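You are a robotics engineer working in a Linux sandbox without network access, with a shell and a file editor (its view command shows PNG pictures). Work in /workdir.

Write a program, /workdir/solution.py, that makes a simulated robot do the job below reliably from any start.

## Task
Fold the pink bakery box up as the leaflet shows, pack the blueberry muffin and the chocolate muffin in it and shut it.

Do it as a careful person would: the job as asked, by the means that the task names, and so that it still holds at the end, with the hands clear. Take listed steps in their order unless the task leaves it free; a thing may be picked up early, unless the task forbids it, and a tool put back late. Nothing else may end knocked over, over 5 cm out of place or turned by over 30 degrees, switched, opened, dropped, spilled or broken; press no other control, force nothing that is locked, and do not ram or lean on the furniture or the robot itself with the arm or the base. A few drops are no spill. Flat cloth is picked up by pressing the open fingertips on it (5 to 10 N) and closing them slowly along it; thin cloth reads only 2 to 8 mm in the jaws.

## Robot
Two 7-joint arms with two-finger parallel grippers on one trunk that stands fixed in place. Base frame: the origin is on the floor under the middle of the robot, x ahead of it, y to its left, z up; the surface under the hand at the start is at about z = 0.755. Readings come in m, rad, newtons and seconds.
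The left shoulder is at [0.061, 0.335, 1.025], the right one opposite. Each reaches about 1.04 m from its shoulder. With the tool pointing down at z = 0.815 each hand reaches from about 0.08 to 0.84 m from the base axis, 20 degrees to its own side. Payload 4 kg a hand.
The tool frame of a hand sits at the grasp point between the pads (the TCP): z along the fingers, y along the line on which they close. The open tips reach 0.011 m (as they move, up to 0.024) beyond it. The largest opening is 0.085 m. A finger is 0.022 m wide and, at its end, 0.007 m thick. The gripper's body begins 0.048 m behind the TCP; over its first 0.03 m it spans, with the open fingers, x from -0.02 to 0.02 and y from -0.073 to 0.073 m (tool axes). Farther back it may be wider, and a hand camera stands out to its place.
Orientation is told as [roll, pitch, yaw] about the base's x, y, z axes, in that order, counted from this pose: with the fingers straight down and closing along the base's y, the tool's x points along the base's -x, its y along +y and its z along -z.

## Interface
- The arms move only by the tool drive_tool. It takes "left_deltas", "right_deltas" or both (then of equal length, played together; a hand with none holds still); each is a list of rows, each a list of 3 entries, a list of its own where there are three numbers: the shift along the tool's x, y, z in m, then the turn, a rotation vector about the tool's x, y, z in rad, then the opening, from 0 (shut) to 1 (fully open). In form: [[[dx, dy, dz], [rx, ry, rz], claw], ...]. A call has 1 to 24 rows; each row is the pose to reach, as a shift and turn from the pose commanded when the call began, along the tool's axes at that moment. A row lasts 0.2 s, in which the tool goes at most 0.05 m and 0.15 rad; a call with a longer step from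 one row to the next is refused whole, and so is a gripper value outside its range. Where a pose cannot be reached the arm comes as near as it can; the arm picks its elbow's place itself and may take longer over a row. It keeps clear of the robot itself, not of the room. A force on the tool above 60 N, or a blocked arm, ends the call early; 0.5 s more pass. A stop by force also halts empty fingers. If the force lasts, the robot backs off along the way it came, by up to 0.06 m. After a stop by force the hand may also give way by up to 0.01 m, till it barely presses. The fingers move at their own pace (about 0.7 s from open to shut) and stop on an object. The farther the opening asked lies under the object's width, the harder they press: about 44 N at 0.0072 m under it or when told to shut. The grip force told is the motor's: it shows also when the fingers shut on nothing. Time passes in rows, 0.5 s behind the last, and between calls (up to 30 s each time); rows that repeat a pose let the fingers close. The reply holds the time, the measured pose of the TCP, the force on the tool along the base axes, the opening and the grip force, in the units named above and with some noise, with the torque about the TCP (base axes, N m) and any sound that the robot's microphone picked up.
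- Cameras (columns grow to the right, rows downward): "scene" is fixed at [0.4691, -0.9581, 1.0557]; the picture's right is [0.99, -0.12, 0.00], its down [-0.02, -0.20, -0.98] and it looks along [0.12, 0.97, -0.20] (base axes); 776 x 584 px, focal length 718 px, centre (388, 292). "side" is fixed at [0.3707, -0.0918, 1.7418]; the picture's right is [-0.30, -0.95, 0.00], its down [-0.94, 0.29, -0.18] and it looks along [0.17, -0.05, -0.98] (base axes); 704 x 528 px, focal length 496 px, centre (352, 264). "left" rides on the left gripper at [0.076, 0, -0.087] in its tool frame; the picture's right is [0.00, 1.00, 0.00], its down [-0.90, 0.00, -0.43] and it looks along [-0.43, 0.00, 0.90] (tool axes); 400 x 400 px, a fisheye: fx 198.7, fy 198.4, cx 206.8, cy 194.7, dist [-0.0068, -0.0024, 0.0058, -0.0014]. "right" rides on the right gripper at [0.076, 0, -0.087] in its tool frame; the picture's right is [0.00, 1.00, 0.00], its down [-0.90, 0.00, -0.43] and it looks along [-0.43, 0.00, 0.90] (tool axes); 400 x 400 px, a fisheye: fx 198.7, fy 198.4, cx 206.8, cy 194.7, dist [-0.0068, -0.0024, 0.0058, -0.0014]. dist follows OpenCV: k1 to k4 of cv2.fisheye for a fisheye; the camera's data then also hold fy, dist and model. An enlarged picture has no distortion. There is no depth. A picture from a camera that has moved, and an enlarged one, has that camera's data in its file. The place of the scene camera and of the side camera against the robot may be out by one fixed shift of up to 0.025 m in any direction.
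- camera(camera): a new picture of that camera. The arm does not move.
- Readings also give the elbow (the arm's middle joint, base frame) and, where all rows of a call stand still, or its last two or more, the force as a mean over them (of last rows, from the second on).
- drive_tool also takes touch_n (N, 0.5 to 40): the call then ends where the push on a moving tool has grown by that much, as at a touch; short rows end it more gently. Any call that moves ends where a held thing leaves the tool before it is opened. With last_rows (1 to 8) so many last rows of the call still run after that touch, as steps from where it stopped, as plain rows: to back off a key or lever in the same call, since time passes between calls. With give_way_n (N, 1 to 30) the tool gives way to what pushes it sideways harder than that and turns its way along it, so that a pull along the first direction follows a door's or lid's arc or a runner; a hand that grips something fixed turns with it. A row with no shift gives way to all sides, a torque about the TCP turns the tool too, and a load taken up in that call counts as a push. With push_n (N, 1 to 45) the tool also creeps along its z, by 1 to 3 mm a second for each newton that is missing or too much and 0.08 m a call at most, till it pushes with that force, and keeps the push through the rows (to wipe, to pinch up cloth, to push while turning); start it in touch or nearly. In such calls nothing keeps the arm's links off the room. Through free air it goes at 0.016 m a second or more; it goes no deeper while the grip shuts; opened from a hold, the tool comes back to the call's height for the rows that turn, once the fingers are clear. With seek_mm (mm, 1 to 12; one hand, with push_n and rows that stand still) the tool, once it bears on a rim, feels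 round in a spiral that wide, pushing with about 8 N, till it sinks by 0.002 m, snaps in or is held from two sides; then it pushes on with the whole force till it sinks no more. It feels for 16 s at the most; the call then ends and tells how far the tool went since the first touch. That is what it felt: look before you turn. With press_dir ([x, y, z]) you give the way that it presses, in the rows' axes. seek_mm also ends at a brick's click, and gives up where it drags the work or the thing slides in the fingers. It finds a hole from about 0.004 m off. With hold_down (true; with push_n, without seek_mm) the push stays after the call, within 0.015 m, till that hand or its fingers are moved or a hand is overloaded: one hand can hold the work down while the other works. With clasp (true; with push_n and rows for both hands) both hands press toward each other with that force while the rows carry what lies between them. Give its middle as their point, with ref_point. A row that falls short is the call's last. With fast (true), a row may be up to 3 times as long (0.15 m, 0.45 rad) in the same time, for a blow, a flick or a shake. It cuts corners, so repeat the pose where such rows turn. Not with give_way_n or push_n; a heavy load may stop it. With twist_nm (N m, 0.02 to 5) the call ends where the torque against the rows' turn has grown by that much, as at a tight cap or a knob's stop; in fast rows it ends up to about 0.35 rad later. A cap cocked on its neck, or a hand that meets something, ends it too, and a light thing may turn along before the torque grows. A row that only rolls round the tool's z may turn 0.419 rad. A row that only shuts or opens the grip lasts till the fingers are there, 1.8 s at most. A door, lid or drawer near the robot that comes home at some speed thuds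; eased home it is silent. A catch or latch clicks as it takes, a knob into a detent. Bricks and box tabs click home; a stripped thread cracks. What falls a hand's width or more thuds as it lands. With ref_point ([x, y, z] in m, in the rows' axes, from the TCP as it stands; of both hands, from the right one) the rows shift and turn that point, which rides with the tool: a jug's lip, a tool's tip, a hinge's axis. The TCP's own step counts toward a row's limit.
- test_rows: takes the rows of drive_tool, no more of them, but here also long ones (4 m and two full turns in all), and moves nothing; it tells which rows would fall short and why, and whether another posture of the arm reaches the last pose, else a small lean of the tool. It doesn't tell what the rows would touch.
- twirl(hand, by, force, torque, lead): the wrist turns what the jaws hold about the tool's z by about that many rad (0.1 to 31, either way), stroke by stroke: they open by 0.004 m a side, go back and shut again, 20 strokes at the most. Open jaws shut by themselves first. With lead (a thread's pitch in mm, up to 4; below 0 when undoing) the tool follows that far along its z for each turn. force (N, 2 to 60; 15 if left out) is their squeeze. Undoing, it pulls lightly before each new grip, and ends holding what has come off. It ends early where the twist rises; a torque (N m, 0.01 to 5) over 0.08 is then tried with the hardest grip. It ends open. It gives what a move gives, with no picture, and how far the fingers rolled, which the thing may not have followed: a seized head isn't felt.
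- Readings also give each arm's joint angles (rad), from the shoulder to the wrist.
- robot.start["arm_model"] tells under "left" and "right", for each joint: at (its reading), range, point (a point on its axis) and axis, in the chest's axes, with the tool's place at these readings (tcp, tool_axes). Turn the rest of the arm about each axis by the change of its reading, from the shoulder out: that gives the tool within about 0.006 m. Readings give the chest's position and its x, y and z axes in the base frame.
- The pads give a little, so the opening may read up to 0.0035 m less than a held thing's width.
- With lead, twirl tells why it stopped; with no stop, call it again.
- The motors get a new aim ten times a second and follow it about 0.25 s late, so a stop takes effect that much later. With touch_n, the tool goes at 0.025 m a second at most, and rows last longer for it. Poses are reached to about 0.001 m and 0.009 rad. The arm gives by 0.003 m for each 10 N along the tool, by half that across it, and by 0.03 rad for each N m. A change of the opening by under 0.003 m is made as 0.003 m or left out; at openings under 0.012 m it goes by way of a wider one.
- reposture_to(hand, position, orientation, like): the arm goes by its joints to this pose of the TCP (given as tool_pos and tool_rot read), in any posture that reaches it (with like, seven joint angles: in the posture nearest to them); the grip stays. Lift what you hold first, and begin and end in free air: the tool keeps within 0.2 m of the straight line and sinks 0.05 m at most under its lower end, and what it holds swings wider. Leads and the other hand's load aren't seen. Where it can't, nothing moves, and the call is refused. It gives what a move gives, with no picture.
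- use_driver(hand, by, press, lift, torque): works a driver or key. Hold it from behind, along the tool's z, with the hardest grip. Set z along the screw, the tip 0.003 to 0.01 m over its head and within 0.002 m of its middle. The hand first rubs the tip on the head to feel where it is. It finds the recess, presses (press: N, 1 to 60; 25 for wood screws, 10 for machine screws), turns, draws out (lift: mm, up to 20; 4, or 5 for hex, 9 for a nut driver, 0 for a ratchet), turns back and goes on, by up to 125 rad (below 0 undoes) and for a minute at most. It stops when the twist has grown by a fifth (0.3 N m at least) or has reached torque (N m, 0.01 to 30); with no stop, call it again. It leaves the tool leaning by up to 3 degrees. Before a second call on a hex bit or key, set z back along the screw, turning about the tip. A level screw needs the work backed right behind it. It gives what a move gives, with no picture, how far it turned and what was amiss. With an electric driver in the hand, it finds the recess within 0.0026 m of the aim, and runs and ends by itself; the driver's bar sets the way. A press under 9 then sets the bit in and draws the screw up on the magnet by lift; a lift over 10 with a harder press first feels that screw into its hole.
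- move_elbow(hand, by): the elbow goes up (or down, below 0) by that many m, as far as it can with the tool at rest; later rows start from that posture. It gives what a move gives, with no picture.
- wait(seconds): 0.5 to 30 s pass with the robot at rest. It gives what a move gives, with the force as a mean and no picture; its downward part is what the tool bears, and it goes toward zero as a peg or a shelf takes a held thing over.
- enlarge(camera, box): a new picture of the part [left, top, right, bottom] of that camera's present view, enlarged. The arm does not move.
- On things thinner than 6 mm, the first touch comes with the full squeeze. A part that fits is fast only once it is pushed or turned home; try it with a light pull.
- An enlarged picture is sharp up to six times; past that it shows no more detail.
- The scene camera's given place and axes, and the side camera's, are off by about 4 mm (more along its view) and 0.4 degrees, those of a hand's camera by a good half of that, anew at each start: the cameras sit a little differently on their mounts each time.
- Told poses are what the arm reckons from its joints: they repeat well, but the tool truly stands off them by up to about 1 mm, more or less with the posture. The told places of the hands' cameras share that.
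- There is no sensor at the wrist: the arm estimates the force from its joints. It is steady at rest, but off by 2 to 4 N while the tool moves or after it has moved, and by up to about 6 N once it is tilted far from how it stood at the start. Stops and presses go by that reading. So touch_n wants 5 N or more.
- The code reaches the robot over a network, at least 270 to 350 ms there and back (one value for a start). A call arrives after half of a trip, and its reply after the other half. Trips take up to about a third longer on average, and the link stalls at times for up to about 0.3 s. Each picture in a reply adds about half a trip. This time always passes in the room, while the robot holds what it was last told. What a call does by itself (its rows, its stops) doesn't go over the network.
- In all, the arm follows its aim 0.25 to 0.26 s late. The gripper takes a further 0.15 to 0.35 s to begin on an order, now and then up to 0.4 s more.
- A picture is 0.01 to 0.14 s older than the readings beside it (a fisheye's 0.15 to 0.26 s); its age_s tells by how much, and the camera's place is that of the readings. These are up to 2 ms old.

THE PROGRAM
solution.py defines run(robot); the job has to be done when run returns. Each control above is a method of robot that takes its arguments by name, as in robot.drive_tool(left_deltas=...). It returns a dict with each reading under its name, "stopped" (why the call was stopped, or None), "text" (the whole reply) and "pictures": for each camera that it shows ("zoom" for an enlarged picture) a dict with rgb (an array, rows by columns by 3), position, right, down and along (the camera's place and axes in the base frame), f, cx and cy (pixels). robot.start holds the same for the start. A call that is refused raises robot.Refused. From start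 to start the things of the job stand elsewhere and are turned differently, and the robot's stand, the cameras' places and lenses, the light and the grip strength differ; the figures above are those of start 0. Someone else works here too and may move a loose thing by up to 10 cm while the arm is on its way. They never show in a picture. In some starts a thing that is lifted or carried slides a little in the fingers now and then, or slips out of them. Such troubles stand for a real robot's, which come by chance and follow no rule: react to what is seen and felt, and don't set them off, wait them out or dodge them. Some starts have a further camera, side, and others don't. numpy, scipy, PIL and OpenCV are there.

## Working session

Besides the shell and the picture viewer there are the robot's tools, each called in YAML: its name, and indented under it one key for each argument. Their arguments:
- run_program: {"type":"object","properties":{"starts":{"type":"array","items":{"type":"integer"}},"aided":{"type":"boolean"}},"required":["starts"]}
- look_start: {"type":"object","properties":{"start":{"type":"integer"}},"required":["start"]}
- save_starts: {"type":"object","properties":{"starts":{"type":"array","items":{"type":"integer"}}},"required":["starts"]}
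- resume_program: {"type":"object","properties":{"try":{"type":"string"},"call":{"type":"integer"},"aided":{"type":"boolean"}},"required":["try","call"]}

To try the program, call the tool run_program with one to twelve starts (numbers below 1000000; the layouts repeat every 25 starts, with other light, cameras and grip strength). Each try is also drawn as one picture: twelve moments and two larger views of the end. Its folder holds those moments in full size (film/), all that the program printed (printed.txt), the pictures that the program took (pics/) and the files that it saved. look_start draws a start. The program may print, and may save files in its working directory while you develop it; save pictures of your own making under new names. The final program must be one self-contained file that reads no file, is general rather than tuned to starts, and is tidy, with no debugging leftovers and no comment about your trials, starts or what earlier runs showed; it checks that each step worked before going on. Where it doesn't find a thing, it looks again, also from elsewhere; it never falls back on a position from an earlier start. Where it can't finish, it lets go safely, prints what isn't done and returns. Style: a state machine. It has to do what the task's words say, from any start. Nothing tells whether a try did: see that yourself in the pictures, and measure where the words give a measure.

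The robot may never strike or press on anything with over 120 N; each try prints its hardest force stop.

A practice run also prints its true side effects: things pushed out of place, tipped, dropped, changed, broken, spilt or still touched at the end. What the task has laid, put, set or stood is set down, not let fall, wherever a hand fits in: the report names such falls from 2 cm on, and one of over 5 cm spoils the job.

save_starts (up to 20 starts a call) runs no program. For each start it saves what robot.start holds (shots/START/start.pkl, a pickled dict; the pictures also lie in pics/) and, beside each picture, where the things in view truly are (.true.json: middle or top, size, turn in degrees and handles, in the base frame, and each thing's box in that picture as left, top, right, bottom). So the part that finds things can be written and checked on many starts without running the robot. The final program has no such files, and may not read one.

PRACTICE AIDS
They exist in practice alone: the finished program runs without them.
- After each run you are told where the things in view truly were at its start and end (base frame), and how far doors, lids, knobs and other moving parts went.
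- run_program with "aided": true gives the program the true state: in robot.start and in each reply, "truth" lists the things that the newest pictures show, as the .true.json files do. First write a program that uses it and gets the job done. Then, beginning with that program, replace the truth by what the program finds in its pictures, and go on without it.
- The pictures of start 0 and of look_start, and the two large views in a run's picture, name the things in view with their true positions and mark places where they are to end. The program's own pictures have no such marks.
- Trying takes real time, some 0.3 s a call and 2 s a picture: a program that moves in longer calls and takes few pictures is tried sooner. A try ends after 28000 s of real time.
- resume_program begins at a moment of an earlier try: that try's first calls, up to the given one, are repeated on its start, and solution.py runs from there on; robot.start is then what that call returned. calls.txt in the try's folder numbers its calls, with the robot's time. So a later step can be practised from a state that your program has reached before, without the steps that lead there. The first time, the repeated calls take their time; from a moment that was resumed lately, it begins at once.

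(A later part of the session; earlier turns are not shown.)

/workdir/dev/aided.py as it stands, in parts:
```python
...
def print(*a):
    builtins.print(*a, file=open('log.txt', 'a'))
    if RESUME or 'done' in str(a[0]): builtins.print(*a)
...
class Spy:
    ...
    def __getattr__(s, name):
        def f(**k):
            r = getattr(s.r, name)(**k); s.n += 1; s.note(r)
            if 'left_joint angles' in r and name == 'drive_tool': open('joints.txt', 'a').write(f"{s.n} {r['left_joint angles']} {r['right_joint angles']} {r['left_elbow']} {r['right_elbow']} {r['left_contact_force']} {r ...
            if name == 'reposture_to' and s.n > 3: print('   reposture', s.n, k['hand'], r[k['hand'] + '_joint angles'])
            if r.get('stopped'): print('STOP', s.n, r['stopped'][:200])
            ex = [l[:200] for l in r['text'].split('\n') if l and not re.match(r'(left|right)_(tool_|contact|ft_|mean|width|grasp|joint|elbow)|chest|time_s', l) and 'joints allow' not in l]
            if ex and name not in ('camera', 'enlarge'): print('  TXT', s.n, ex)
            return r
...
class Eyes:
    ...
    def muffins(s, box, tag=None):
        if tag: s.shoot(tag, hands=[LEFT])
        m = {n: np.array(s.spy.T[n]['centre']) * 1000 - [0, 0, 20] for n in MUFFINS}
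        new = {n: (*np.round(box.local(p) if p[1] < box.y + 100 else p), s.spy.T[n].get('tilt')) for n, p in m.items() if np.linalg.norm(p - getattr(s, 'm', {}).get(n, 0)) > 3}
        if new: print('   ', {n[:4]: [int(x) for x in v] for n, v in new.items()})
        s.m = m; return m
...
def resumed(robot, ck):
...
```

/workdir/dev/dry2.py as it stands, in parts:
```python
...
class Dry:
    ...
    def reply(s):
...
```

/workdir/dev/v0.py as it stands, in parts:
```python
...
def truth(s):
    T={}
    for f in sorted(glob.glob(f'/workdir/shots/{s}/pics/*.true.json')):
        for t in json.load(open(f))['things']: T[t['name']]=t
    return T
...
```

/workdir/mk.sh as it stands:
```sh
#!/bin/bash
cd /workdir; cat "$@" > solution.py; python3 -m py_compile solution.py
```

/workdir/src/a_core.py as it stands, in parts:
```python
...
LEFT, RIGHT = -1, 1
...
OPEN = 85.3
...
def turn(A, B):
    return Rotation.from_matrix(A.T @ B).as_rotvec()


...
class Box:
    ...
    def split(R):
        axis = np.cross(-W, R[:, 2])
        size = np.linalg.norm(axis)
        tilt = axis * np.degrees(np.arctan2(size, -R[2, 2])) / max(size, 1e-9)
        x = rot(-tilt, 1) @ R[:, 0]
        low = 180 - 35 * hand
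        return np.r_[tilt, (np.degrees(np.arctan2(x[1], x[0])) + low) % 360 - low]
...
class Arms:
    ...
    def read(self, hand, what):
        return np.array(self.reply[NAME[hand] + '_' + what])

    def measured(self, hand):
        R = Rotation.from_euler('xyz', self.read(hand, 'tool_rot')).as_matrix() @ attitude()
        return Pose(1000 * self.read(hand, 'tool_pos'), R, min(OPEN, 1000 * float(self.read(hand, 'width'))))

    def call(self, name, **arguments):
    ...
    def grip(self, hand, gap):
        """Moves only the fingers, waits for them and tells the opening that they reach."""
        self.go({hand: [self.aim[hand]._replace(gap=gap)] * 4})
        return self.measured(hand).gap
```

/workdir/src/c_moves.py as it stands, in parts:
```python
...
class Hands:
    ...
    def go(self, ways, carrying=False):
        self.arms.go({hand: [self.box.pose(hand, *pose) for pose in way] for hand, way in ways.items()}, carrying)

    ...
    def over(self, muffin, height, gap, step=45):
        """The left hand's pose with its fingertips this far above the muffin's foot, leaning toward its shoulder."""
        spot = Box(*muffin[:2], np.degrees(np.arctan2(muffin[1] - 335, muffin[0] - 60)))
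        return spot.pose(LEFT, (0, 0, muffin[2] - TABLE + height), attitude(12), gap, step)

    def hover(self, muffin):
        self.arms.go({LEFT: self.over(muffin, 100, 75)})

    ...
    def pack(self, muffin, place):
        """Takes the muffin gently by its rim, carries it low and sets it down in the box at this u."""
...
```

```bash
cd /workdir; cat > dev/x4.py <<'E'
def run(robot):
    j, report = resumed(robot, ('050_start44', 113)); H = j.hands; A = j.arms
    m = j.muffins['blueberry muffin']
    H.hover(m); A.go({LEFT: [H.over(m, 60, 75), H.over(m, 18, 75, 25)]})
    def show(t, r): print(t, r['time_s'], 'w', r['left_width'], 'F', r['left_grasp_force'], r['left_contact_force'], (r['stopped'] or '')[:40])
    def g(gap, n=4):
        r = A.call('drive_tool', left_deltas=[[[0,0,0],[0,0,0],gap/OPEN]]*n); show(('gap', gap, n), r)
    def w():
        for i in range(2): show('   wait', A.call('wait', seconds=0.5))
    for gap in (55, 51.9, 48.8, 45.7):
        g(gap); w()
    g(60); w()
    for gap in (53.5, 50.3, 47.1):
        g(gap, 1); w()
    g(60); w()
    for gap in (47,):
        g(gap, 1); w()
    g(60); w()
    A.call('camera', camera='left')
E
./mk.sh src/a_core.py src/b_eyes.py src/c_moves.py src/d_job.py dev/aided.py dev/x4.py
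```

```text
(no output)
```

resume_program:
  try: "050_start44"
  call: 113
  aided: true

```text
start 44: the program ran to its end; ended at 359 s after 36 calls; force stops 0; side effects: none; picture: runs/051_start44/film.png
truly, at the start (base frame, m): pink bakery box middle [0.474, -0.151, 0.756], turned -80.0 degrees; blueberry muffin middle [0.53, 0.133, 0.787], turned 84.0 degrees; pink bakery box inside top [0.478, -0.15, 0.757], turned -80.0 degrees; chocolate muffin middle [0.629, 0.122, 0.787], turned 124.0 degrees; muffin board middle [0.579, 0.128, 0.761], turned -96.0 degrees; pink bakery box right outer wall middle [0.493, -0.256, 0.756], turned to -0.0 degrees (shut 90.0, open 0.0); pink bakery box right back ear middle [0.562, -0.229, 0.756], turned to 0.0 degrees (shut 90.0, open 0.0); pink bakery box right wall top middle [0.499, -0.289, 0.756], turned to -0.0 degrees (shut 90.0, open 0.0); pink bakery box right front ear middle [0.419, -0.254, 0.756], turned to -0.0 degrees (shut 90.0, open 0.0); pink bakery box back wall middle [0.548, -0.138, 0.756], turned to -0.0 degrees (shut 90.0, open 0.0); pink bakery box right inner wall middle [0.505, -0.321, 0.756], turned to -0.0 degrees (shut 90.0, open 0.0); pink bakery box front wall middle [0.401, -0.164, 0.756], turned to -0.0 degrees (shut 90.0, open 0.0); pink bakery box left inner wall middle [0.444, 0.02, 0.756], turned to -0.0 degrees (shut 90.0, open 0.0); pink bakery box right lid wing middle [0.636, -0.214, 0.756], turned to 0.0 degrees (shut 90.0, open 0.0); pink bakery box left wall top middle [0.45, -0.013, 0.756], turned to -0.0 degrees (shut 90.0, open 0.0); pink bakery box lid middle [0.62, -0.125, 0.756], turned to -0.0 degrees (shut 90.0, open 0.0)
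truly, at the end (base frame, m): pink bakery box middle [0.467, -0.205, 0.756], turned -89.0 degrees; blueberry muffin middle [0.531, 0.133, 0.787], turned 83.0 degrees; pink bakery box inside top [0.471, -0.205, 0.757], turned -89.0 degrees; chocolate muffin middle [0.629, 0.122, 0.787], turned 124.0 degrees; muffin board middle [0.579, 0.128, 0.761], turned -96.0 degrees; pink bakery box right wall top middle [0.469, -0.279, 0.818], turned to 87.8 degrees (shut 90.0, open 0.0); pink bakery box right lid wing middle [0.556, -0.294, 0.851], turned to 1.3 degrees (shut 90.0, open 0.0); pink bakery box right outer wall middle [0.469, -0.281, 0.787], turned to 89.6 degrees (shut 90.0, open 0.0); pink bakery box right inner wall middle [0.469, -0.276, 0.788], turned to 91.6 degrees (shut 90.0, open 0.0); pink bakery box right back ear middle [0.508, -0.278, 0.79], turned to 89.2 degrees (shut 90.0, open 0.0); pink bakery box front wall middle [0.424, -0.206, 0.787], turned to 90.0 degrees (shut 90.0, open 0.0); pink bakery box lid middle [0.555, -0.203, 0.851], turned to 2.3 degrees (shut 90.0, open 0.0); pink bakery box back wall middle [0.524, -0.204, 0.784], turned to 63.9 degrees (shut 90.0, open 0.0); pink bakery box tuck flap middle [0.583, -0.203, 0.915], turned to 0.7 degrees (shut 90.0, open 0.0); pink bakery box left lid wing middle [0.553, -0.113, 0.85], turned to 0.0 degrees (shut 90.0, open 0.0); pink bakery box left back ear middle [0.505, -0.131, 0.79], turned to 89.6 degrees (shut 90.0, open 0.0)
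truly, parts that move: pink bakery box right outer wall turns from 90 (shut) to 0 (open) degrees: -0 at the start, -0 to 90.4 on the way, 89.6 at the end; pink bakery box right back ear turns from 90 (shut) to 0 (open) degrees: 0 at the start, -19.4 to 151.1 on the way, 89.2 at the end; pink bakery box right wall top turns from 90 (shut) to 0 (open) degrees: -0 at the start, -0 to 87.8 on the way, 87.8 at the end; pink bakery box right front ear turns from 90 (shut) to 0 (open) degrees: -0 at the start, -28.3 to 156.6 on the way, 89.3 at the end; pink bakery box back wall turns from 90 (shut) to 0 (open) degrees: -0 at the start, -0 to 146.4 on the way, 63.9 at the end; pink bakery box right inner wall turns from 90 (shut) to 0 (open) degrees: -0 at the start, -0 to 107.2 on the way, 91.6 at the end; pink bakery box front wall turns from 90 (shut) to 0 (open) degrees: -0 at the start, -0 to 150.6 on the way, 90 at the end; pink bakery box left inner wall turns from 90 (shut) to 0 (open) degrees: -0 at the start, -0 to 107.3 on the way, 91.2 at the end
('gap', 55, 4) 312.8 w 0.0552 F 0.0 [-0.9, 1.4, -0.7] 
   wait 314.1 w 0.0552 F 0.1 [-0.9, 1.4, -0.7] 
   wait 315.4 w 0.0552 F 0.0 [-0.9, 1.3, -0.7] 
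('gap', 51.9, 4) 317.0 w 0.052 F 0.0 [-0.8, 1.4, -0.6] 
   wait 318.3 w 0.052 F 0.1 [-0.9, 1.3, -0.7] 
   wait 319.6 w 0.052 F 0.0 [-0.9, 1.4, -0.7] 
('gap', 48.8, 4) 321.2 w 0.0488 F 2.5 [-1.1, 1.4, 1.3] 
   wait 322.5 w 0.0488 F 1.5 [-0.5, 1.2, 1.0] 
   wait 323.8 w 0.0488 F 2.0 [-0.4, 1.1, 0.8] 
('gap', 45.7, 4) 325.8 w 0.046 F 4.2 [-1.4, 1.6, 0.7] 
   wait 327.1 w 0.046 F 3.5 [-1.4, 1.6, 0.8] 
   wait 328.4 w 0.046 F 3.4 [-1.3, 1.5, 0.8] 
('gap', 60, 4) 330.4 w 0.0604 F 0.1 [-0.5, 1.3, -0.6] 
   wait 331.8 w 0.0604 F 0.1 [-0.6, 1.4, -0.6] 
   wait 333.1 w 0.0604 F 0.0 [-0.6, 1.5, -0.6] 
('gap', 53.5, 1) 334.3 w 0.0532 F 0.1 [-0.6, 1.4, -0.6] 
   wait 335.6 w 0.0532 F 0.1 [-0.6, 1.4, -0.6] 
   wait 336.9 w 0.0532 F 0.1 [-0.6, 1.4, -0.6] 
('gap', 50.3, 1) 338.4 w 0.0492 F 1.1 [-0.9, 1.7, 0.4] 
   wait 339.7 w 0.0492 F 1.4 [-0.9, 1.7, 0.6] 
   wait 341.0 w 0.0492 F 1.5 [-0.8, 1.7, 0.6] 
('gap', 47.1, 1) 342.2 w 0.0472 F 2.2 [-0.7, 1.5, 0.2] 
   wait 343.5 w 0.0472 F 3.0 [-0.9, 1.6, 0.6] 
   wait 344.8 w 0.0472 F 2.7 [-0.9, 1.5, 0.5] 
('gap', 60, 4) 346.8 w 0.0596 F 0.0 [-0.6, 1.5, 0.0] 
   wait 348.1 w 0.0596 F 0.1 [-0.7, 1.5, -0.1] 
   wait 349.4 w 0.0596 F 0.1 [-0.6, 1.5, 0.0] 
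('gap', 47, 1) 350.8 w 0.0476 F 2.3 [-1.2, 1.8, 1.8] 
   wait 352.1 w 0.0476 F 2.1 [-1.0, 1.6, 2.1] 
   wait 353.4 w 0.0476 F 2.1 [-0.8, 1.5, 2.2] 
('gap', 60, 4) 355.7 w 0.0604 F 0.0 [-0.7, 1.0, 0.2] 
   wait 357.0 w 0.0604 F 0.1 [-0.7, 1.1, 0.2] 
   wait 358.3 w 0.0604 F 0.1 [-0.6, 1.0, 0.2]
```

```bash
cd /workdir; sed -i "s|{r\['left_contact_force'\]} {r\['right_contact_force'\]}|{r['left_contact_force']} {r['right_contact_force']} W {r['left_width']} {r['left_grasp_force']} {r['right_width']} {r['right_grasp_force']}|" dev/aided.py; cat > dev/x4.py <<'E'
def run(robot):
    j, report = resumed(robot, ('050_start44', 113)); H = j.hands; A = j.arms
    old = A.call
    def call(name, **k):
        r = old(name, **k)
        if name == 'drive_tool': print(A.robot.n, r['time_s'], len(k['left_deltas']), 'ask', round(k['left_deltas'][-1][2] * OPEN, 1), 'w', r['left_width'], 'F', r['left_grasp_force'], r['left_contact_force'], r['left_tool_pos'], (r['stopped'] or '')[:40], [np.round(np.array(t['centre']) * 1000).tolist() + [t.get('tilt')] for t in r.get('truth') or [] if 'blueb' in t['name']])
        return r
    A.call = call
    try: j.pack('blueberry muffin')
    except Trouble as t: print(t)
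    print(A.reply['text'])
    A.call('camera', camera='left')
E
./mk.sh src/a_core.py src/b_eyes.py src/c_moves.py src/d_job.py dev/aided.py dev/x4.py
```

```text
(no output)
```

resume_program:
  try: "050_start44"
  call: 113
  aided: true

```text
start 44: the program ran to its end; ended at 326 s after 12 calls; force stops 0; side effects: muffin blueberry broken; muffin blueberry is still touched; picture: runs/052_start44/film.png
truly, at the start (base frame, m): pink bakery box middle [0.474, -0.151, 0.756], turned -80.0 degrees; blueberry muffin middle [0.53, 0.133, 0.787], turned 84.0 degrees; pink bakery box inside top [0.478, -0.15, 0.757], turned -80.0 degrees; chocolate muffin middle [0.629, 0.122, 0.787], turned 124.0 degrees; muffin board middle [0.579, 0.128, 0.761], turned -96.0 degrees; pink bakery box right outer wall middle [0.493, -0.256, 0.756], turned to -0.0 degrees (shut 90.0, open 0.0); pink bakery box right back ear middle [0.562, -0.229, 0.756], turned to 0.0 degrees (shut 90.0, open 0.0); pink bakery box right wall top middle [0.499, -0.289, 0.756], turned to -0.0 degrees (shut 90.0, open 0.0); pink bakery box right front ear middle [0.419, -0.254, 0.756], turned to -0.0 degrees (shut 90.0, open 0.0); pink bakery box back wall middle [0.548, -0.138, 0.756], turned to -0.0 degrees (shut 90.0, open 0.0); pink bakery box right inner wall middle [0.505, -0.321, 0.756], turned to -0.0 degrees (shut 90.0, open 0.0); pink bakery box front wall middle [0.401, -0.164, 0.756], turned to -0.0 degrees (shut 90.0, open 0.0); pink bakery box left inner wall middle [0.444, 0.02, 0.756], turned to -0.0 degrees (shut 90.0, open 0.0); pink bakery box right lid wing middle [0.636, -0.214, 0.756], turned to 0.0 degrees (shut 90.0, open 0.0); pink bakery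 box left wall top middle [0.45, -0.013, 0.756], turned to -0.0 degrees (shut 90.0, open 0.0); pink bakery box lid middle [0.62, -0.125, 0.756], turned to -0.0 degrees (shut 90.0, open 0.0)
truly, at the end (base frame, m): pink bakery box middle [0.467, -0.205, 0.756], turned -89.0 degrees; blueberry muffin middle [0.532, 0.132, 0.787], turned 82.0 degrees; pink bakery box inside top [0.471, -0.205, 0.757], turned -89.0 degrees; chocolate muffin middle [0.629, 0.122, 0.787], turned 124.0 degrees; muffin board middle [0.579, 0.128, 0.761], turned -96.0 degrees; pink bakery box right wall top middle [0.469, -0.279, 0.818], turned to 87.8 degrees (shut 90.0, open 0.0); pink bakery box right lid wing middle [0.556, -0.294, 0.851], turned to 1.3 degrees (shut 90.0, open 0.0); pink bakery box right outer wall middle [0.469, -0.281, 0.787], turned to 89.6 degrees (shut 90.0, open 0.0); pink bakery box right inner wall middle [0.469, -0.276, 0.788], turned to 91.6 degrees (shut 90.0, open 0.0); pink bakery box right back ear middle [0.508, -0.278, 0.79], turned to 89.2 degrees (shut 90.0, open 0.0); pink bakery box front wall middle [0.424, -0.206, 0.787], turned to 90.0 degrees (shut 90.0, open 0.0); pink bakery box lid middle [0.555, -0.203, 0.851], turned to 2.3 degrees (shut 90.0, open 0.0); pink bakery box back wall middle [0.524, -0.204, 0.784], turned to 63.9 degrees (shut 90.0, open 0.0); pink bakery box tuck flap middle [0.583, -0.203, 0.915], turned to 0.7 degrees (shut 90.0, open 0.0); pink bakery box left lid wing middle [0.553, -0.113, 0.85], turned to 0.0 degrees (shut 90.0, open 0.0); pink bakery box left back ear middle [0.505, -0.131, 0.79], turned to 89.6 degrees (shut 90.0, open 0.0)
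truly, parts that move: pink bakery box right outer wall turns from 90 (shut) to 0 (open) degrees: -0 at the start, -0 to 89.6 on the way, 89.6 at the end; pink bakery box right back ear turns from 90 (shut) to 0 (open) degrees: 0 at the start, 0 to 89.2 on the way, 89.2 at the end; pink bakery box right wall top turns from 90 (shut) to 0 (open) degrees: -0 at the start, -0 to 87.8 on the way, 87.8 at the end; pink bakery box right front ear turns from 90 (shut) to 0 (open) degrees: -0 at the start, -0 to 89.3 on the way, 89.3 at the end; pink bakery box back wall turns from 90 (shut) to 0 (open) degrees: -0 at the start, -0 to 63.9 on the way, 63.9 at the end; pink bakery box right inner wall turns from 90 (shut) to 0 (open) degrees: -0 at the start, -0 to 91.6 on the way, 91.6 at the end; pink bakery box front wall turns from 90 (shut) to 0 (open) degrees: -0 at the start, -0 to 90 on the way, 90 at the end; pink bakery box left inner wall turns from 90 (shut) to 0 (open) degrees: -0 at the start, -0 to 91.2 on the way, 91.2 at the end
787.0, 0]]
117 313.1 4 ask 51.9 w 0.052 F 0.2 [0.2, 1.6, -0.1] [0.5269, 0.1345, 0.7991]  [[530.0, 134.0, 787.0, 0]]
118 314.7 4 ask 48.8 w 0.0484 F 2.0 [-0.1, 1.7, 0.8] [0.5268, 0.1344, 0.7998]  [[530.0, 133.0, 787.0, 0]]
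STOP 119 stopped in row 4 (left hand): the held thing left the tool; the commanded pose is now the measured one
  TXT 119 ['stopped in row 4 (left hand): the held thing left the tool; the commanded pose is now the measured one']
119 316.8 4 ask 45.7 w 0.0464 F 1.2 [-0.4, 1.7, -0.8] [0.5265, 0.1346, 0.7986] stopped in row 4 (left hand): the held t [[530.0, 133.0, 787.0, 0]]
120 317.8 1 ask 45.7 w 0.0464 F 1.6 [-0.4, 1.7, -0.8] [0.5265, 0.1346, 0.7985]  [[530.0, 133.0, 787.0, 0]]
STOP 121 stopped in row 4 (left hand): the held thing left the tool; the commanded pose is now the measured one
  TXT 121 ['stopped in row 4 (left hand): the held thing left the tool; the commanded pose is now the measured one']
121 319.9 4 ask 42.6 w 0.0436 F 1.6 [-1.0, 2.0, -0.8] [0.5276, 0.1342, 0.7986] stopped in row 4 (left hand): the held t [[532.0, 133.0, 787.0, 0]]
122 320.9 1 ask 42.6 w 0.0436 F 1.9 [-1.2, 1.6, -0.8] [0.5276, 0.1343, 0.7985]  [[532.0, 133.0, 787.0, 0]]
STOP 123 stopped in row 4 (left hand): the held thing left the tool; the commanded pose is now the measured one
  TXT 123 ['stopped in row 4 (left hand): the held thing left the tool; the commanded pose is now the measured one']
123 323.3 4 ask 39.5 w 0.0408 F 2.3 [-1.2, 1.5, -0.6] [0.5275, 0.1343, 0.7991] stopped in row 4 (left hand): the held t [[532.0, 133.0, 787.0, 0]]
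124 325.2 1 ask 39.5 w 0.0464 F 2.2 [-1.3, 1.8, -0.4] [0.5272, 0.1341, 0.7991]  [[532.0, 133.0, 787.0, 0]]
the muffin is not between the fingers
time_s: 325.2
left_tool_pos: [0.5272, 0.1341, 0.7991]
left_tool_rot: [0.004, 0.211, 2.733]
left_contact_force: [-1.3, 1.8, -0.4]
left_ft_torque: [-0.23, -0.3, -0.28]
left_width: 0.0464
left_grasp_force: 2.2
left_joint angles: [0.148, 0.698, -0.358, 1.848, 0.517, 0.464, -0.442]
left_elbow: [0.3269, 0.2959, 1.3481]
right_tool_pos: [0.446, -0.3986, 0.8968]
right_tool_rot: [-0.005, 0.785, -1.558]
right_contact_force: [-0.1, 2.6, 1.4]
right_ft_torque: [-0.49, 0.09, 0.22]
right_width: 0.0
right_grasp_force: 27.1
right_joint angles: [-1.281, 1.148, -1.285, 1.669, 0.325, 1.19, 1.618]
right_elbow: [0.1591, -0.6982, 1.2031]
left joints allow a turn about the tool's z of: [4.014, -4.014]
chest position: [0.0002, 0.0001, 1.0248]
chest axes: [[1.0, 0.0, 0.0], [0.0, 1.0, 0.0], [0.0, 0.0, 1.0]]
```

```bash
cd /workdir; cat > dev/x4.py <<'E'
def run(robot):
    j, report = resumed(robot, ('050_start44', 113)); H = j.hands; A = j.arms
    m = j.muffins['blueberry muffin']
    H.hover(m); A.call('camera', camera='left'); A.go({LEFT: [H.over(m, 60, 75), H.over(m, 18, 75, 25)]})
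    def show(t, r): print(t, r['time_s'], 'w', r['left_width'], 'F', r['left_grasp_force'], r['left_contact_force'][2], (r['stopped'] or '')[11:17])
    def g(gap, n=4):
        r = A.call('drive_tool', left_deltas=[[[0,0,0],[0,0,0],gap/OPEN]]*n); show(('gap', gap, n), r)
    def w(n=2):
        for i in range(n): show('   wait', A.call('wait', seconds=0.5))
    def pic():
        r = A.call('enlarge', camera='left', box=[137, 170, 277, 310]); show('   pic', r)
    for gap in (51.9, 48.8, 45.7): g(gap)
    w(3); pic(); w(1)
    g(45.7, 4); g(45.7, 4); pic()
    g(56); pic()
    g(45.7, 8); w(2); pic()
    g(56)
    g(45.7, 8); w(2); pic()
    g(56)
    g(45.7, 1); w(2); pic()
    g(60)
E
./mk.sh src/a_core.py src/b_eyes.py src/c_moves.py src/d_job.py dev/aided.py dev/x4.py; sed -i "s/            if r.get('stopped'): print('STOP', s.n, r\['stopped'\]\[:200\])/            pass/" dev/aided.py;  ./mk.sh src/a_core.py src/b_eyes.py src/c_moves.py src/d_job.py dev/aided.py dev/x4.py
```

```text
(no output)
```

resume_program:
  try: "050_start44"
  call: 113
  aided: true

```text
start 44: the program crashed; ended at 321 s after 10 calls; force stops 0; side effects: muffin blueberry is still touched; picture: runs/053_start44/film.png
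truly, at the start (base frame, m): pink bakery box middle [0.474, -0.151, 0.756], turned -80.0 degrees; blueberry muffin middle [0.53, 0.133, 0.787], turned 84.0 degrees; pink bakery box inside top [0.478, -0.15, 0.757], turned -80.0 degrees; chocolate muffin middle [0.629, 0.122, 0.787], turned 124.0 degrees; muffin board middle [0.579, 0.128, 0.761], turned -96.0 degrees; pink bakery box right outer wall middle [0.493, -0.256, 0.756], turned to -0.0 degrees (shut 90.0, open 0.0); pink bakery box right back ear middle [0.562, -0.229, 0.756], turned to 0.0 degrees (shut 90.0, open 0.0); pink bakery box right wall top middle [0.499, -0.289, 0.756], turned to -0.0 degrees (shut 90.0, open 0.0); pink bakery box right front ear middle [0.419, -0.254, 0.756], turned to -0.0 degrees (shut 90.0, open 0.0); pink bakery box back wall middle [0.548, -0.138, 0.756], turned to -0.0 degrees (shut 90.0, open 0.0); pink bakery box right inner wall middle [0.505, -0.321, 0.756], turned to -0.0 degrees (shut 90.0, open 0.0); pink bakery box front wall middle [0.401, -0.164, 0.756], turned to -0.0 degrees (shut 90.0, open 0.0); pink bakery box left inner wall middle [0.444, 0.02, 0.756], turned to -0.0 degrees (shut 90.0, open 0.0); pink bakery box right lid wing middle [0.636, -0.214, 0.756], turned to 0.0 degrees (shut 90.0, open 0.0); pink bakery box left wall top middle [0.45, -0.013, 0.756], turned to -0.0 degrees (shut 90.0, open 0.0); pink bakery box lid middle [0.62, -0.125, 0.756], turned to -0.0 degrees (shut 90.0, open 0.0)
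truly, at the end (base frame, m): pink bakery box middle [0.467, -0.205, 0.756], turned -89.0 degrees; blueberry muffin middle [0.53, 0.133, 0.787], turned 83.0 degrees; pink bakery box inside top [0.471, -0.205, 0.757], turned -89.0 degrees; chocolate muffin middle [0.629, 0.122, 0.787], turned 124.0 degrees; muffin board middle [0.579, 0.128, 0.761], turned -96.0 degrees; pink bakery box right wall top middle [0.469, -0.279, 0.818], turned to 87.8 degrees (shut 90.0, open 0.0); pink bakery box right lid wing middle [0.556, -0.294, 0.851], turned to 1.3 degrees (shut 90.0, open 0.0); pink bakery box right outer wall middle [0.469, -0.281, 0.787], turned to 89.6 degrees (shut 90.0, open 0.0); pink bakery box right front ear middle [0.444, -0.279, 0.785], turned to 89.3 degrees (shut 90.0, open 0.0); pink bakery box right inner wall middle [0.469, -0.276, 0.788], turned to 91.6 degrees (shut 90.0, open 0.0); pink bakery box right back ear middle [0.508, -0.278, 0.79], turned to 89.2 degrees (shut 90.0, open 0.0); pink bakery box front wall middle [0.424, -0.206, 0.787], turned to 90.0 degrees (shut 90.0, open 0.0); pink bakery box lid middle [0.555, -0.203, 0.851], turned to 2.3 degrees (shut 90.0, open 0.0); pink bakery box back wall middle [0.524, -0.204, 0.784], turned to 63.9 degrees (shut 90.0, open 0.0); pink bakery box tuck flap middle [0.583, -0.203, 0.915], turned to 0.7 degrees (shut 90.0, open 0.0); pink bakery box left lid wing middle [0.553, -0.113, 0.85], turned to 0.0 degrees (shut 90.0, open 0.0)
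truly, parts that move: pink bakery box right outer wall turns from 90 (shut) to 0 (open) degrees: -0 at the start, -0 to 89.6 on the way, 89.6 at the end; pink bakery box right back ear turns from 90 (shut) to 0 (open) degrees: 0 at the start, 0 to 89.2 on the way, 89.2 at the end; pink bakery box right wall top turns from 90 (shut) to 0 (open) degrees: -0 at the start, -0 to 87.8 on the way, 87.8 at the end; pink bakery box right front ear turns from 90 (shut) to 0 (open) degrees: -0 at the start, -0 to 89.3 on the way, 89.3 at the end; pink bakery box back wall turns from 90 (shut) to 0 (open) degrees: -0 at the start, -0 to 63.9 on the way, 63.9 at the end; pink bakery box right inner wall turns from 90 (shut) to 0 (open) degrees: -0 at the start, -0 to 91.6 on the way, 91.6 at the end; pink bakery box front wall turns from 90 (shut) to 0 (open) degrees: -0 at the start, -0 to 90 on the way, 90 at the end; pink bakery box left inner wall turns from 90 (shut) to 0 (open) degrees: -0 at the start, -0 to 91.2 on the way, 91.2 at the end
('gap', 51.9, 4) 313.1 w 0.052 F 0.2 -0.1 
('gap', 48.8, 4) 314.7 w 0.0484 F 2.1 1.0 
  TXT 119 ['stopped in row 4 (left hand): the held thing left the tool; the commanded pose is now the measured one']
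('gap', 45.7, 4) 316.8 w 0.0464 F 1.2 -0.8 row 4 
   wait 318.1 w 0.0464 F 1.6 -0.8 
   wait 319.4 w 0.0464 F 1.7 -0.8 
   wait 320.7 w 0.0464 F 1.3 -0.9 
Traceback (most recent call last):
  File "solution.py", line 1131, in run
    w(3); pic(); w(1)
          ~~~^^
  File "solution.py", line 1129, in pic
    r = A.call('enlarge', camera='left', box=[137, 170, 277, 310]); show('   pic', r)
                                                                    ~~~~^^^^^^^^^^^^^
  File "solution.py", line 1123, in show
    def show(t, r): print(t, r['time_s'], 'w', r['left_width'], 'F', r['left_grasp_force'], r['left_contact_force'][2], (r['stopped'] or '')[11:17])
                             ~^^^^^^^^^^
KeyError: 'time_s'
```

```bash
cd /workdir; sed -i "s/; show('   pic', r)//" dev/x4.py;  ./mk.sh src/a_core.py src/b_eyes.py src/c_moves.py src/d_job.py dev/aided.py dev/x4.py
```

```text
(no output)
```

resume_program:
  try: "050_start44"
  call: 113
  aided: true

```text
start 44: the program ran to its end; ended at 351 s after 31 calls; force stops 0; side effects: none; picture: runs/054_start44/film.png
truly, at the start (base frame, m): pink bakery box middle [0.474, -0.151, 0.756], turned -80.0 degrees; blueberry muffin middle [0.53, 0.133, 0.787], turned 84.0 degrees; pink bakery box inside top [0.478, -0.15, 0.757], turned -80.0 degrees; chocolate muffin middle [0.629, 0.122, 0.787], turned 124.0 degrees; muffin board middle [0.579, 0.128, 0.761], turned -96.0 degrees; pink bakery box right outer wall middle [0.493, -0.256, 0.756], turned to -0.0 degrees (shut 90.0, open 0.0); pink bakery box right back ear middle [0.562, -0.229, 0.756], turned to 0.0 degrees (shut 90.0, open 0.0); pink bakery box right wall top middle [0.499, -0.289, 0.756], turned to -0.0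 degrees (shut 90.0, open 0.0); pink bakery box right front ear middle [0.419, -0.254, 0.756], turned to -0.0 degrees (shut 90.0, open 0.0); pink bakery box back wall middle [0.548, -0.138, 0.756], turned to -0.0 degrees (shut 90.0, open 0.0); pink bakery box right inner wall middle [0.505, -0.321, 0.756], turned to -0.0 degrees (shut 90.0, open 0.0); pink bakery box front wall middle [0.401, -0.164, 0.756], turned to -0.0 degrees (shut 90.0, open 0.0); pink bakery box left inner wall middle [0.444, 0.02, 0.756], turned to -0.0 degrees (shut 90.0, open 0.0); pink bakery box right lid wing middle [0.636, -0.214, 0.756], turned to 0.0 degrees (shut 90.0, open 0.0); pink bakery box left wall top middle [0.45, -0.013, 0.756], turned to -0.0 degrees (shut 90.0, open 0.0); pink bakery box lid middle [0.62, -0.125, 0.756], turned to -0.0 degrees (shut 90.0, open 0.0)
truly, at the end (base frame, m): pink bakery box middle [0.467, -0.205, 0.756], turned -89.0 degrees; blueberry muffin middle [0.53, 0.133, 0.787], turned 83.0 degrees; pink bakery box inside top [0.471, -0.205, 0.757], turned -89.0 degrees; chocolate muffin middle [0.629, 0.122, 0.787], turned 124.0 degrees; muffin board middle [0.579, 0.128, 0.761], turned -96.0 degrees; pink bakery box right wall top middle [0.469, -0.279, 0.818], turned to 87.8 degrees (shut 90.0, open 0.0); pink bakery box right lid wing middle [0.556, -0.294, 0.851], turned to 1.3 degrees (shut 90.0, open 0.0); pink bakery box right outer wall middle [0.469, -0.281, 0.787], turned to 89.6 degrees (shut 90.0, open 0.0); pink bakery box right front ear middle [0.444, -0.279, 0.785], turned to 89.3 degrees (shut 90.0, open 0.0); pink bakery box right inner wall middle [0.469, -0.276, 0.788], turned to 91.6 degrees (shut 90.0, open 0.0); pink bakery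 box right back ear middle [0.508, -0.278, 0.79], turned to 89.2 degrees (shut 90.0, open 0.0); pink bakery box front wall middle [0.424, -0.206, 0.787], turned to 90.0 degrees (shut 90.0, open 0.0); pink bakery box lid middle [0.555, -0.203, 0.851], turned to 2.3 degrees (shut 90.0, open 0.0); pink bakery box back wall middle [0.524, -0.204, 0.784], turned to 63.9 degrees (shut 90.0, open 0.0); pink bakery box tuck flap middle [0.583, -0.203, 0.915], turned to 0.7 degrees (shut 90.0, open 0.0); pink bakery box left lid wing middle [0.553, -0.113, 0.85], turned to 0.0 degrees (shut 90.0, open 0.0)
truly, parts that move: pink bakery box right outer wall turns from 90 (shut) to 0 (open) degrees: -0 at the start, -0 to 89.6 on the way, 89.6 at the end; pink bakery box right back ear turns from 90 (shut) to 0 (open) degrees: 0 at the start, 0 to 89.2 on the way, 89.2 at the end; pink bakery box right wall top turns from 90 (shut) to 0 (open) degrees: -0 at the start, -0 to 87.8 on the way, 87.8 at the end; pink bakery box right front ear turns from 90 (shut) to 0 (open) degrees: -0 at the start, -0 to 89.3 on the way, 89.3 at the end; pink bakery box back wall turns from 90 (shut) to 0 (open) degrees: -0 at the start, -0 to 63.9 on the way, 63.9 at the end; pink bakery box right inner wall turns from 90 (shut) to 0 (open) degrees: -0 at the start, -0 to 91.6 on the way, 91.6 at the end; pink bakery box front wall turns from 90 (shut) to 0 (open) degrees: -0 at the start, -0 to 90 on the way, 90 at the end; pink bakery box left inner wall turns from 90 (shut) to 0 (open) degrees: -0 at the start, -0 to 91.2 on the way, 91.2 at the end
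('gap', 51.9, 4) 313.1 w 0.052 F 0.1 0.6 
('gap', 48.8, 4) 314.7 w 0.0488 F 1.8 2.2 
('gap', 45.7, 4) 316.7 w 0.046 F 4.3 3.1 
   wait 318.0 w 0.046 F 3.9 3.1 
   wait 319.3 w 0.046 F 4.2 3.2 
   wait 320.6 w 0.046 F 3.7 3.1 
   wait 322.4 w 0.046 F 4.0 3.1 
('gap', 45.7, 4) 324.0 w 0.046 F 4.1 3.1 
('gap', 45.7, 4) 325.6 w 0.046 F 4.2 3.2 
('gap', 56, 4) 328.1 w 0.0564 F 0.0 1.3 
('gap', 45.7, 8) 331.3 w 0.0468 F 3.2 3.7 
   wait 332.6 w 0.0468 F 3.3 3.7 
   wait 333.9 w 0.0468 F 2.8 3.7 
('gap', 56, 4) 336.4 w 0.056 F 0.0 0.8 
  TXT 135 ['stopped in row 6 (left hand): the held thing left the tool; the commanded pose is now the measured one']
('gap', 45.7, 8) 338.7 w 0.046 F 0.5 0.3 row 6 
   wait 340.0 w 0.0464 F 2.0 0.3 
   wait 341.3 w 0.0464 F 1.7 0.4 
('gap', 56, 4) 344.0 w 0.0556 F 0.2 0.5 
('gap', 45.7, 1) 345.4 w 0.0456 F 3.2 1.7 
   wait 346.7 w 0.0452 F 2.6 2.1 
   wait 348.0 w 0.0452 F 2.4 2.3 
('gap', 60, 4) 350.4 w 0.06 F 0.0 0.7
```

```bash
cd /workdir; ls runs/054_start44/pics; python3 -c "
import cv2,glob,numpy as np
fs=sorted(glob.glob('runs/054_start44/pics/*zoom*.png'))
ims=[cv2.resize(cv2.imread(f),(400,400)) for f in fs]
while len(ims)%3: ims.append(ims[0]*0)
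cv2.imwrite('pics/m.png',np.vstack([np.hstack(ims[i:i+3]) for i in range(0,len(ims),3)]))"
```

```text
145_side.json
145_side.png
147_left.json
147_left.png
155_zoom.json
155_zoom.png
160_zoom.json
160_zoom.png
162_zoom.json
162_zoom.png
166_zoom.json
166_zoom.png
172_zoom.json
172_zoom.png
177_zoom.json
177_zoom.png
```

View /workdir/pics/m.png

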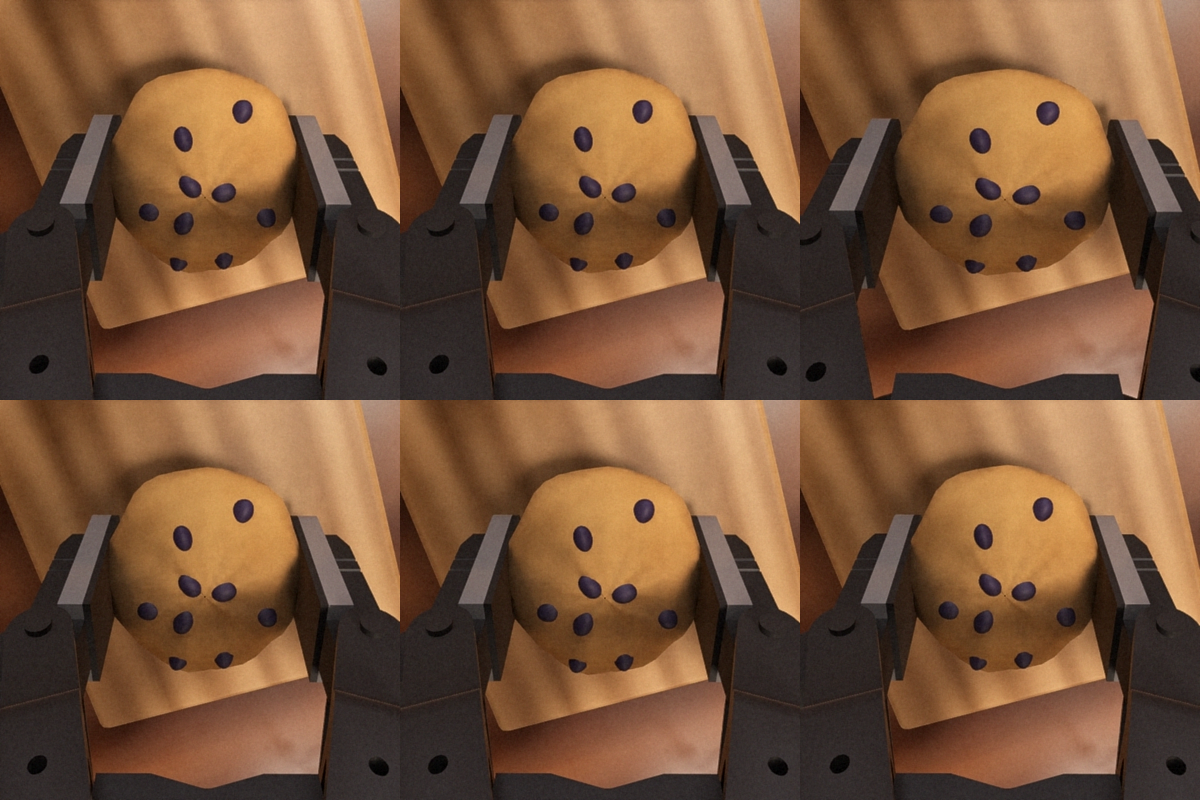

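```bash
cd /workdir; python3 - <<'E'
exec(open('/workdir/dev/v0.py').read().split("\nif __name__")[0])
print({(n,tuple(t['size'])) for s in range(40) for n,t in truth(s).items() if n.endswith('muffin')})
E
cat > dev/x4.py <<'E'
def run(robot):
    j, report = resumed(robot, CK); H = j.hands; A = j.arms
    name = 'blueberry muffin'
    H.hover(j.muffins[name]); A.call('camera', camera='left')
    def pos(): return np.array(A.robot.T[name]['centre']) * 1000 - [0, 0, 20]
    def go(way):
        rows = A.rows({LEFT: way})[LEFT]; a = A.aim[LEFT]
        r = A.call('drive_tool', left_deltas=[[(a.R.T @ (b.p - a.p) / 1000).tolist(), turn(a.R, b.R).tolist(), b.gap / OPEN] for b in rows])
        A.aim[LEFT] = A.measured(LEFT)._replace(gap=rows[-1].gap) if r['stopped'] else rows[-1]
        return f"{'STOP' + r['stopped'][14:16] if r['stopped'] else ''} w{1000 * r['left_width']:.1f} F{r['left_grasp_force']} dz{pos()[2] - A.measured(LEFT).p[2]:.0f} |"
    import builtins; out = []
    for gap in (49, 47.5, 46) * 5:
        m = pos(); m[2] = 767
        A.go({LEFT: [H.over(m, 18, 58, 25)]})
        t = go([H.over(m, 18, gap)] * 6)
        r = A.call('wait', seconds=1); t += f" F{r['left_grasp_force']} |"
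        t += go([H.over(m, 26, gap, 8)])
        t += go([H.over(m + d, 26, gap, 20) for d in np.array([(0, -60, 0), (0, 0, 50), (0, -60, 0), (0, 0, 0)])])
        go([H.over(m, 26, gap, 20), H.over(m, 18, gap, 8)]); A.grip(LEFT, 58)
        builtins.print(gap, t)
CK = ('050_start44', 113)
E
sed -i "s/if ex and name not in ('camera', 'enlarge'): print/if ex and name not in ('camera', 'enlarge') and not (RESUME and 'left the tool' in ex[0]): print/" dev/aided.py
./mk.sh src/a_core.py src/b_eyes.py src/c_moves.py src/d_job.py dev/aided.py dev/x4.py
```

```text
{('blueberry muffin', (0.054, 0.054, 0.04)), ('chocolate muffin', (0.054, 0.054, 0.04))}
```

resume_program:
  try: "050_start44"
  call: 113
  aided: true

```text
start 44: the program ran to its end; ended at 501 s after 107 calls; force stops 0; side effects: none; picture: runs/055_start44/film.png
truly, at the start (base frame, m): pink bakery box middle [0.474, -0.151, 0.756], turned -80.0 degrees; blueberry muffin middle [0.53, 0.133, 0.787], turned 84.0 degrees; pink bakery box inside top [0.478, -0.15, 0.757], turned -80.0 degrees; chocolate muffin middle [0.629, 0.122, 0.787], turned 124.0 degrees; muffin board middle [0.579, 0.128, 0.761], turned -96.0 degrees; pink bakery box right outer wall middle [0.493, -0.256, 0.756], turned to -0.0 degrees (shut 90.0, open 0.0); pink bakery box right back ear middle [0.562, -0.229, 0.756], turned to 0.0 degrees (shut 90.0, open 0.0); pink bakery box right wall top middle [0.499, -0.289, 0.756], turned to -0.0 degrees (shut 90.0, open 0.0); pink bakery box right front ear middle [0.419, -0.254, 0.756], turned to -0.0 degrees (shut 90.0, open 0.0); pink bakery box back wall middle [0.548, -0.138, 0.756], turned to -0.0 degrees (shut 90.0, open 0.0); pink bakery box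 right inner wall middle [0.505, -0.321, 0.756], turned to -0.0 degrees (shut 90.0, open 0.0); pink bakery box front wall middle [0.401, -0.164, 0.756], turned to -0.0 degrees (shut 90.0, open 0.0); pink bakery box left inner wall middle [0.444, 0.02, 0.756], turned to -0.0 degrees (shut 90.0, open 0.0); pink bakery box right lid wing middle [0.636, -0.214, 0.756], turned to 0.0 degrees (shut 90.0, open 0.0); pink bakery box left wall top middle [0.45, -0.013, 0.756], turned to -0.0 degrees (shut 90.0, open 0.0); pink bakery box lid middle [0.62, -0.125, 0.756], turned to -0.0 degrees (shut 90.0, open 0.0)
truly, at the end (base frame, m): pink bakery box middle [0.467, -0.205, 0.756], turned -89.0 degrees; blueberry muffin middle [0.528, 0.134, 0.787], turned 82.0 degrees; pink bakery box inside top [0.471, -0.205, 0.757], turned -89.0 degrees; chocolate muffin middle [0.629, 0.122, 0.787], turned 124.0 degrees; muffin board middle [0.579, 0.128, 0.761], turned -96.0 degrees; pink bakery box right wall top middle [0.469, -0.279, 0.818], turned to 87.8 degrees (shut 90.0, open 0.0); pink bakery box right lid wing middle [0.556, -0.294, 0.851], turned to 1.3 degrees (shut 90.0, open 0.0); pink bakery box right outer wall middle [0.469, -0.281, 0.787], turned to 89.6 degrees (shut 90.0, open 0.0); pink bakery box right front ear middle [0.444, -0.279, 0.785], turned to 89.3 degrees (shut 90.0, open 0.0); pink bakery box right inner wall middle [0.469, -0.276, 0.788], turned to 91.6 degrees (shut 90.0, open 0.0); pink bakery box right back ear middle [0.508, -0.278, 0.79], turned to 89.2 degrees (shut 90.0, open 0.0); pink bakery box front wall middle [0.424, -0.206, 0.787], turned to 90.0 degrees (shut 90.0, open 0.0); pink bakery box lid middle [0.555, -0.203, 0.851], turned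 to 2.3 degrees (shut 90.0, open 0.0); pink bakery box back wall middle [0.524, -0.204, 0.784], turned to 63.9 degrees (shut 90.0, open 0.0); pink bakery box tuck flap middle [0.583, -0.203, 0.915], turned to 0.7 degrees (shut 90.0, open 0.0); pink bakery box left lid wing middle [0.553, -0.113, 0.85], turned to 0.0 degrees (shut 90.0, open 0.0)
truly, parts that move: pink bakery box right outer wall turns from 90 (shut) to 0 (open) degrees: -0 at the start, -0 to 89.6 on the way, 89.6 at the end; pink bakery box right back ear turns from 90 (shut) to 0 (open) degrees: 0 at the start, 0 to 89.2 on the way, 89.2 at the end; pink bakery box right wall top turns from 90 (shut) to 0 (open) degrees: -0 at the start, -0 to 87.8 on the way, 87.8 at the end; pink bakery box right front ear turns from 90 (shut) to 0 (open) degrees: -0 at the start, -0 to 89.3 on the way, 89.3 at the end; pink bakery box back wall turns from 90 (shut) to 0 (open) degrees: -0 at the start, -0 to 63.9 on the way, 63.9 at the end; pink bakery box right inner wall turns from 90 (shut) to 0 (open) degrees: -0 at the start, -0 to 91.6 on the way, 91.6 at the end; pink bakery box front wall turns from 90 (shut) to 0 (open) degrees: -0 at the start, -0 to 90 on the way, 90 at the end; pink bakery box left inner wall turns from 90 (shut) to 0 (open) degrees: -0 at the start, -0 to 91.2 on the way, 91.2 at the end
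49  w49.2 F1.1 dz-38 | F1.4 | w49.2 F1.5 dz-39 | w49.2 F1.1 dz-39 |
47.5  w47.2 F2.3 dz-38 | F2.3 | w47.2 F3.0 dz-38 | w47.2 F2.7 dz-38 |
46  w46.8 F2.8 dz-39 | F2.6 | w46.8 F2.4 dz-40 | w46.8 F3.2 dz-40 |
49  w48.8 F1.7 dz-38 | F1.8 | w48.8 F1.2 dz-38 | w48.8 F1.4 dz-38 |
47.5  w48.0 F1.5 dz-39 | F2.9 | w48.0 F0.8 dz-39 | w48.0 F1.7 dz-38 |
46  w46.8 F3.1 dz-39 | F2.4 | w46.8 F1.8 dz-39 | w46.8 F2.4 dz-39 |
49  w49.2 F0.7 dz-38 | F1.0 | w49.2 F1.3 dz-39 | w49.2 F1.6 dz-39 |
47.5  w46.8 F2.4 dz-38 | F1.8 | w46.8 F2.1 dz-38 | w46.8 F1.7 dz-38 |
46  w45.2 F4.7 dz-40 | F4.0 | w45.2 F3.7 dz-40 | w45.2 F3.4 dz-40 |
49  w49.2 F1.0 dz-38 | F1.0 | w49.2 F1.0 dz-38 | w49.2 F0.9 dz-38 |
47.5  w48.0 F1.7 dz-39 | F1.8 | w48.0 F1.9 dz-38 | w48.0 F1.9 dz-38 |
46  w46.8 F3.1 dz-40 | F3.1 | w46.8 F2.3 dz-40 | w46.8 F2.4 dz-39 |
49  w48.8 F1.2 dz-38 | F1.4 | w48.8 F0.9 dz-39 | w48.8 F1.4 dz-39 |
47.5  w48.4 F2.1 dz-39 | F1.7 | w48.0 F1.9 dz-40 | w48.0 F1.5 dz-39 |
46  w47.2 F2.8 dz-40 | F2.7 | w46.8 F2.1 dz-40 | w46.8 F2.2 dz-40 |
```

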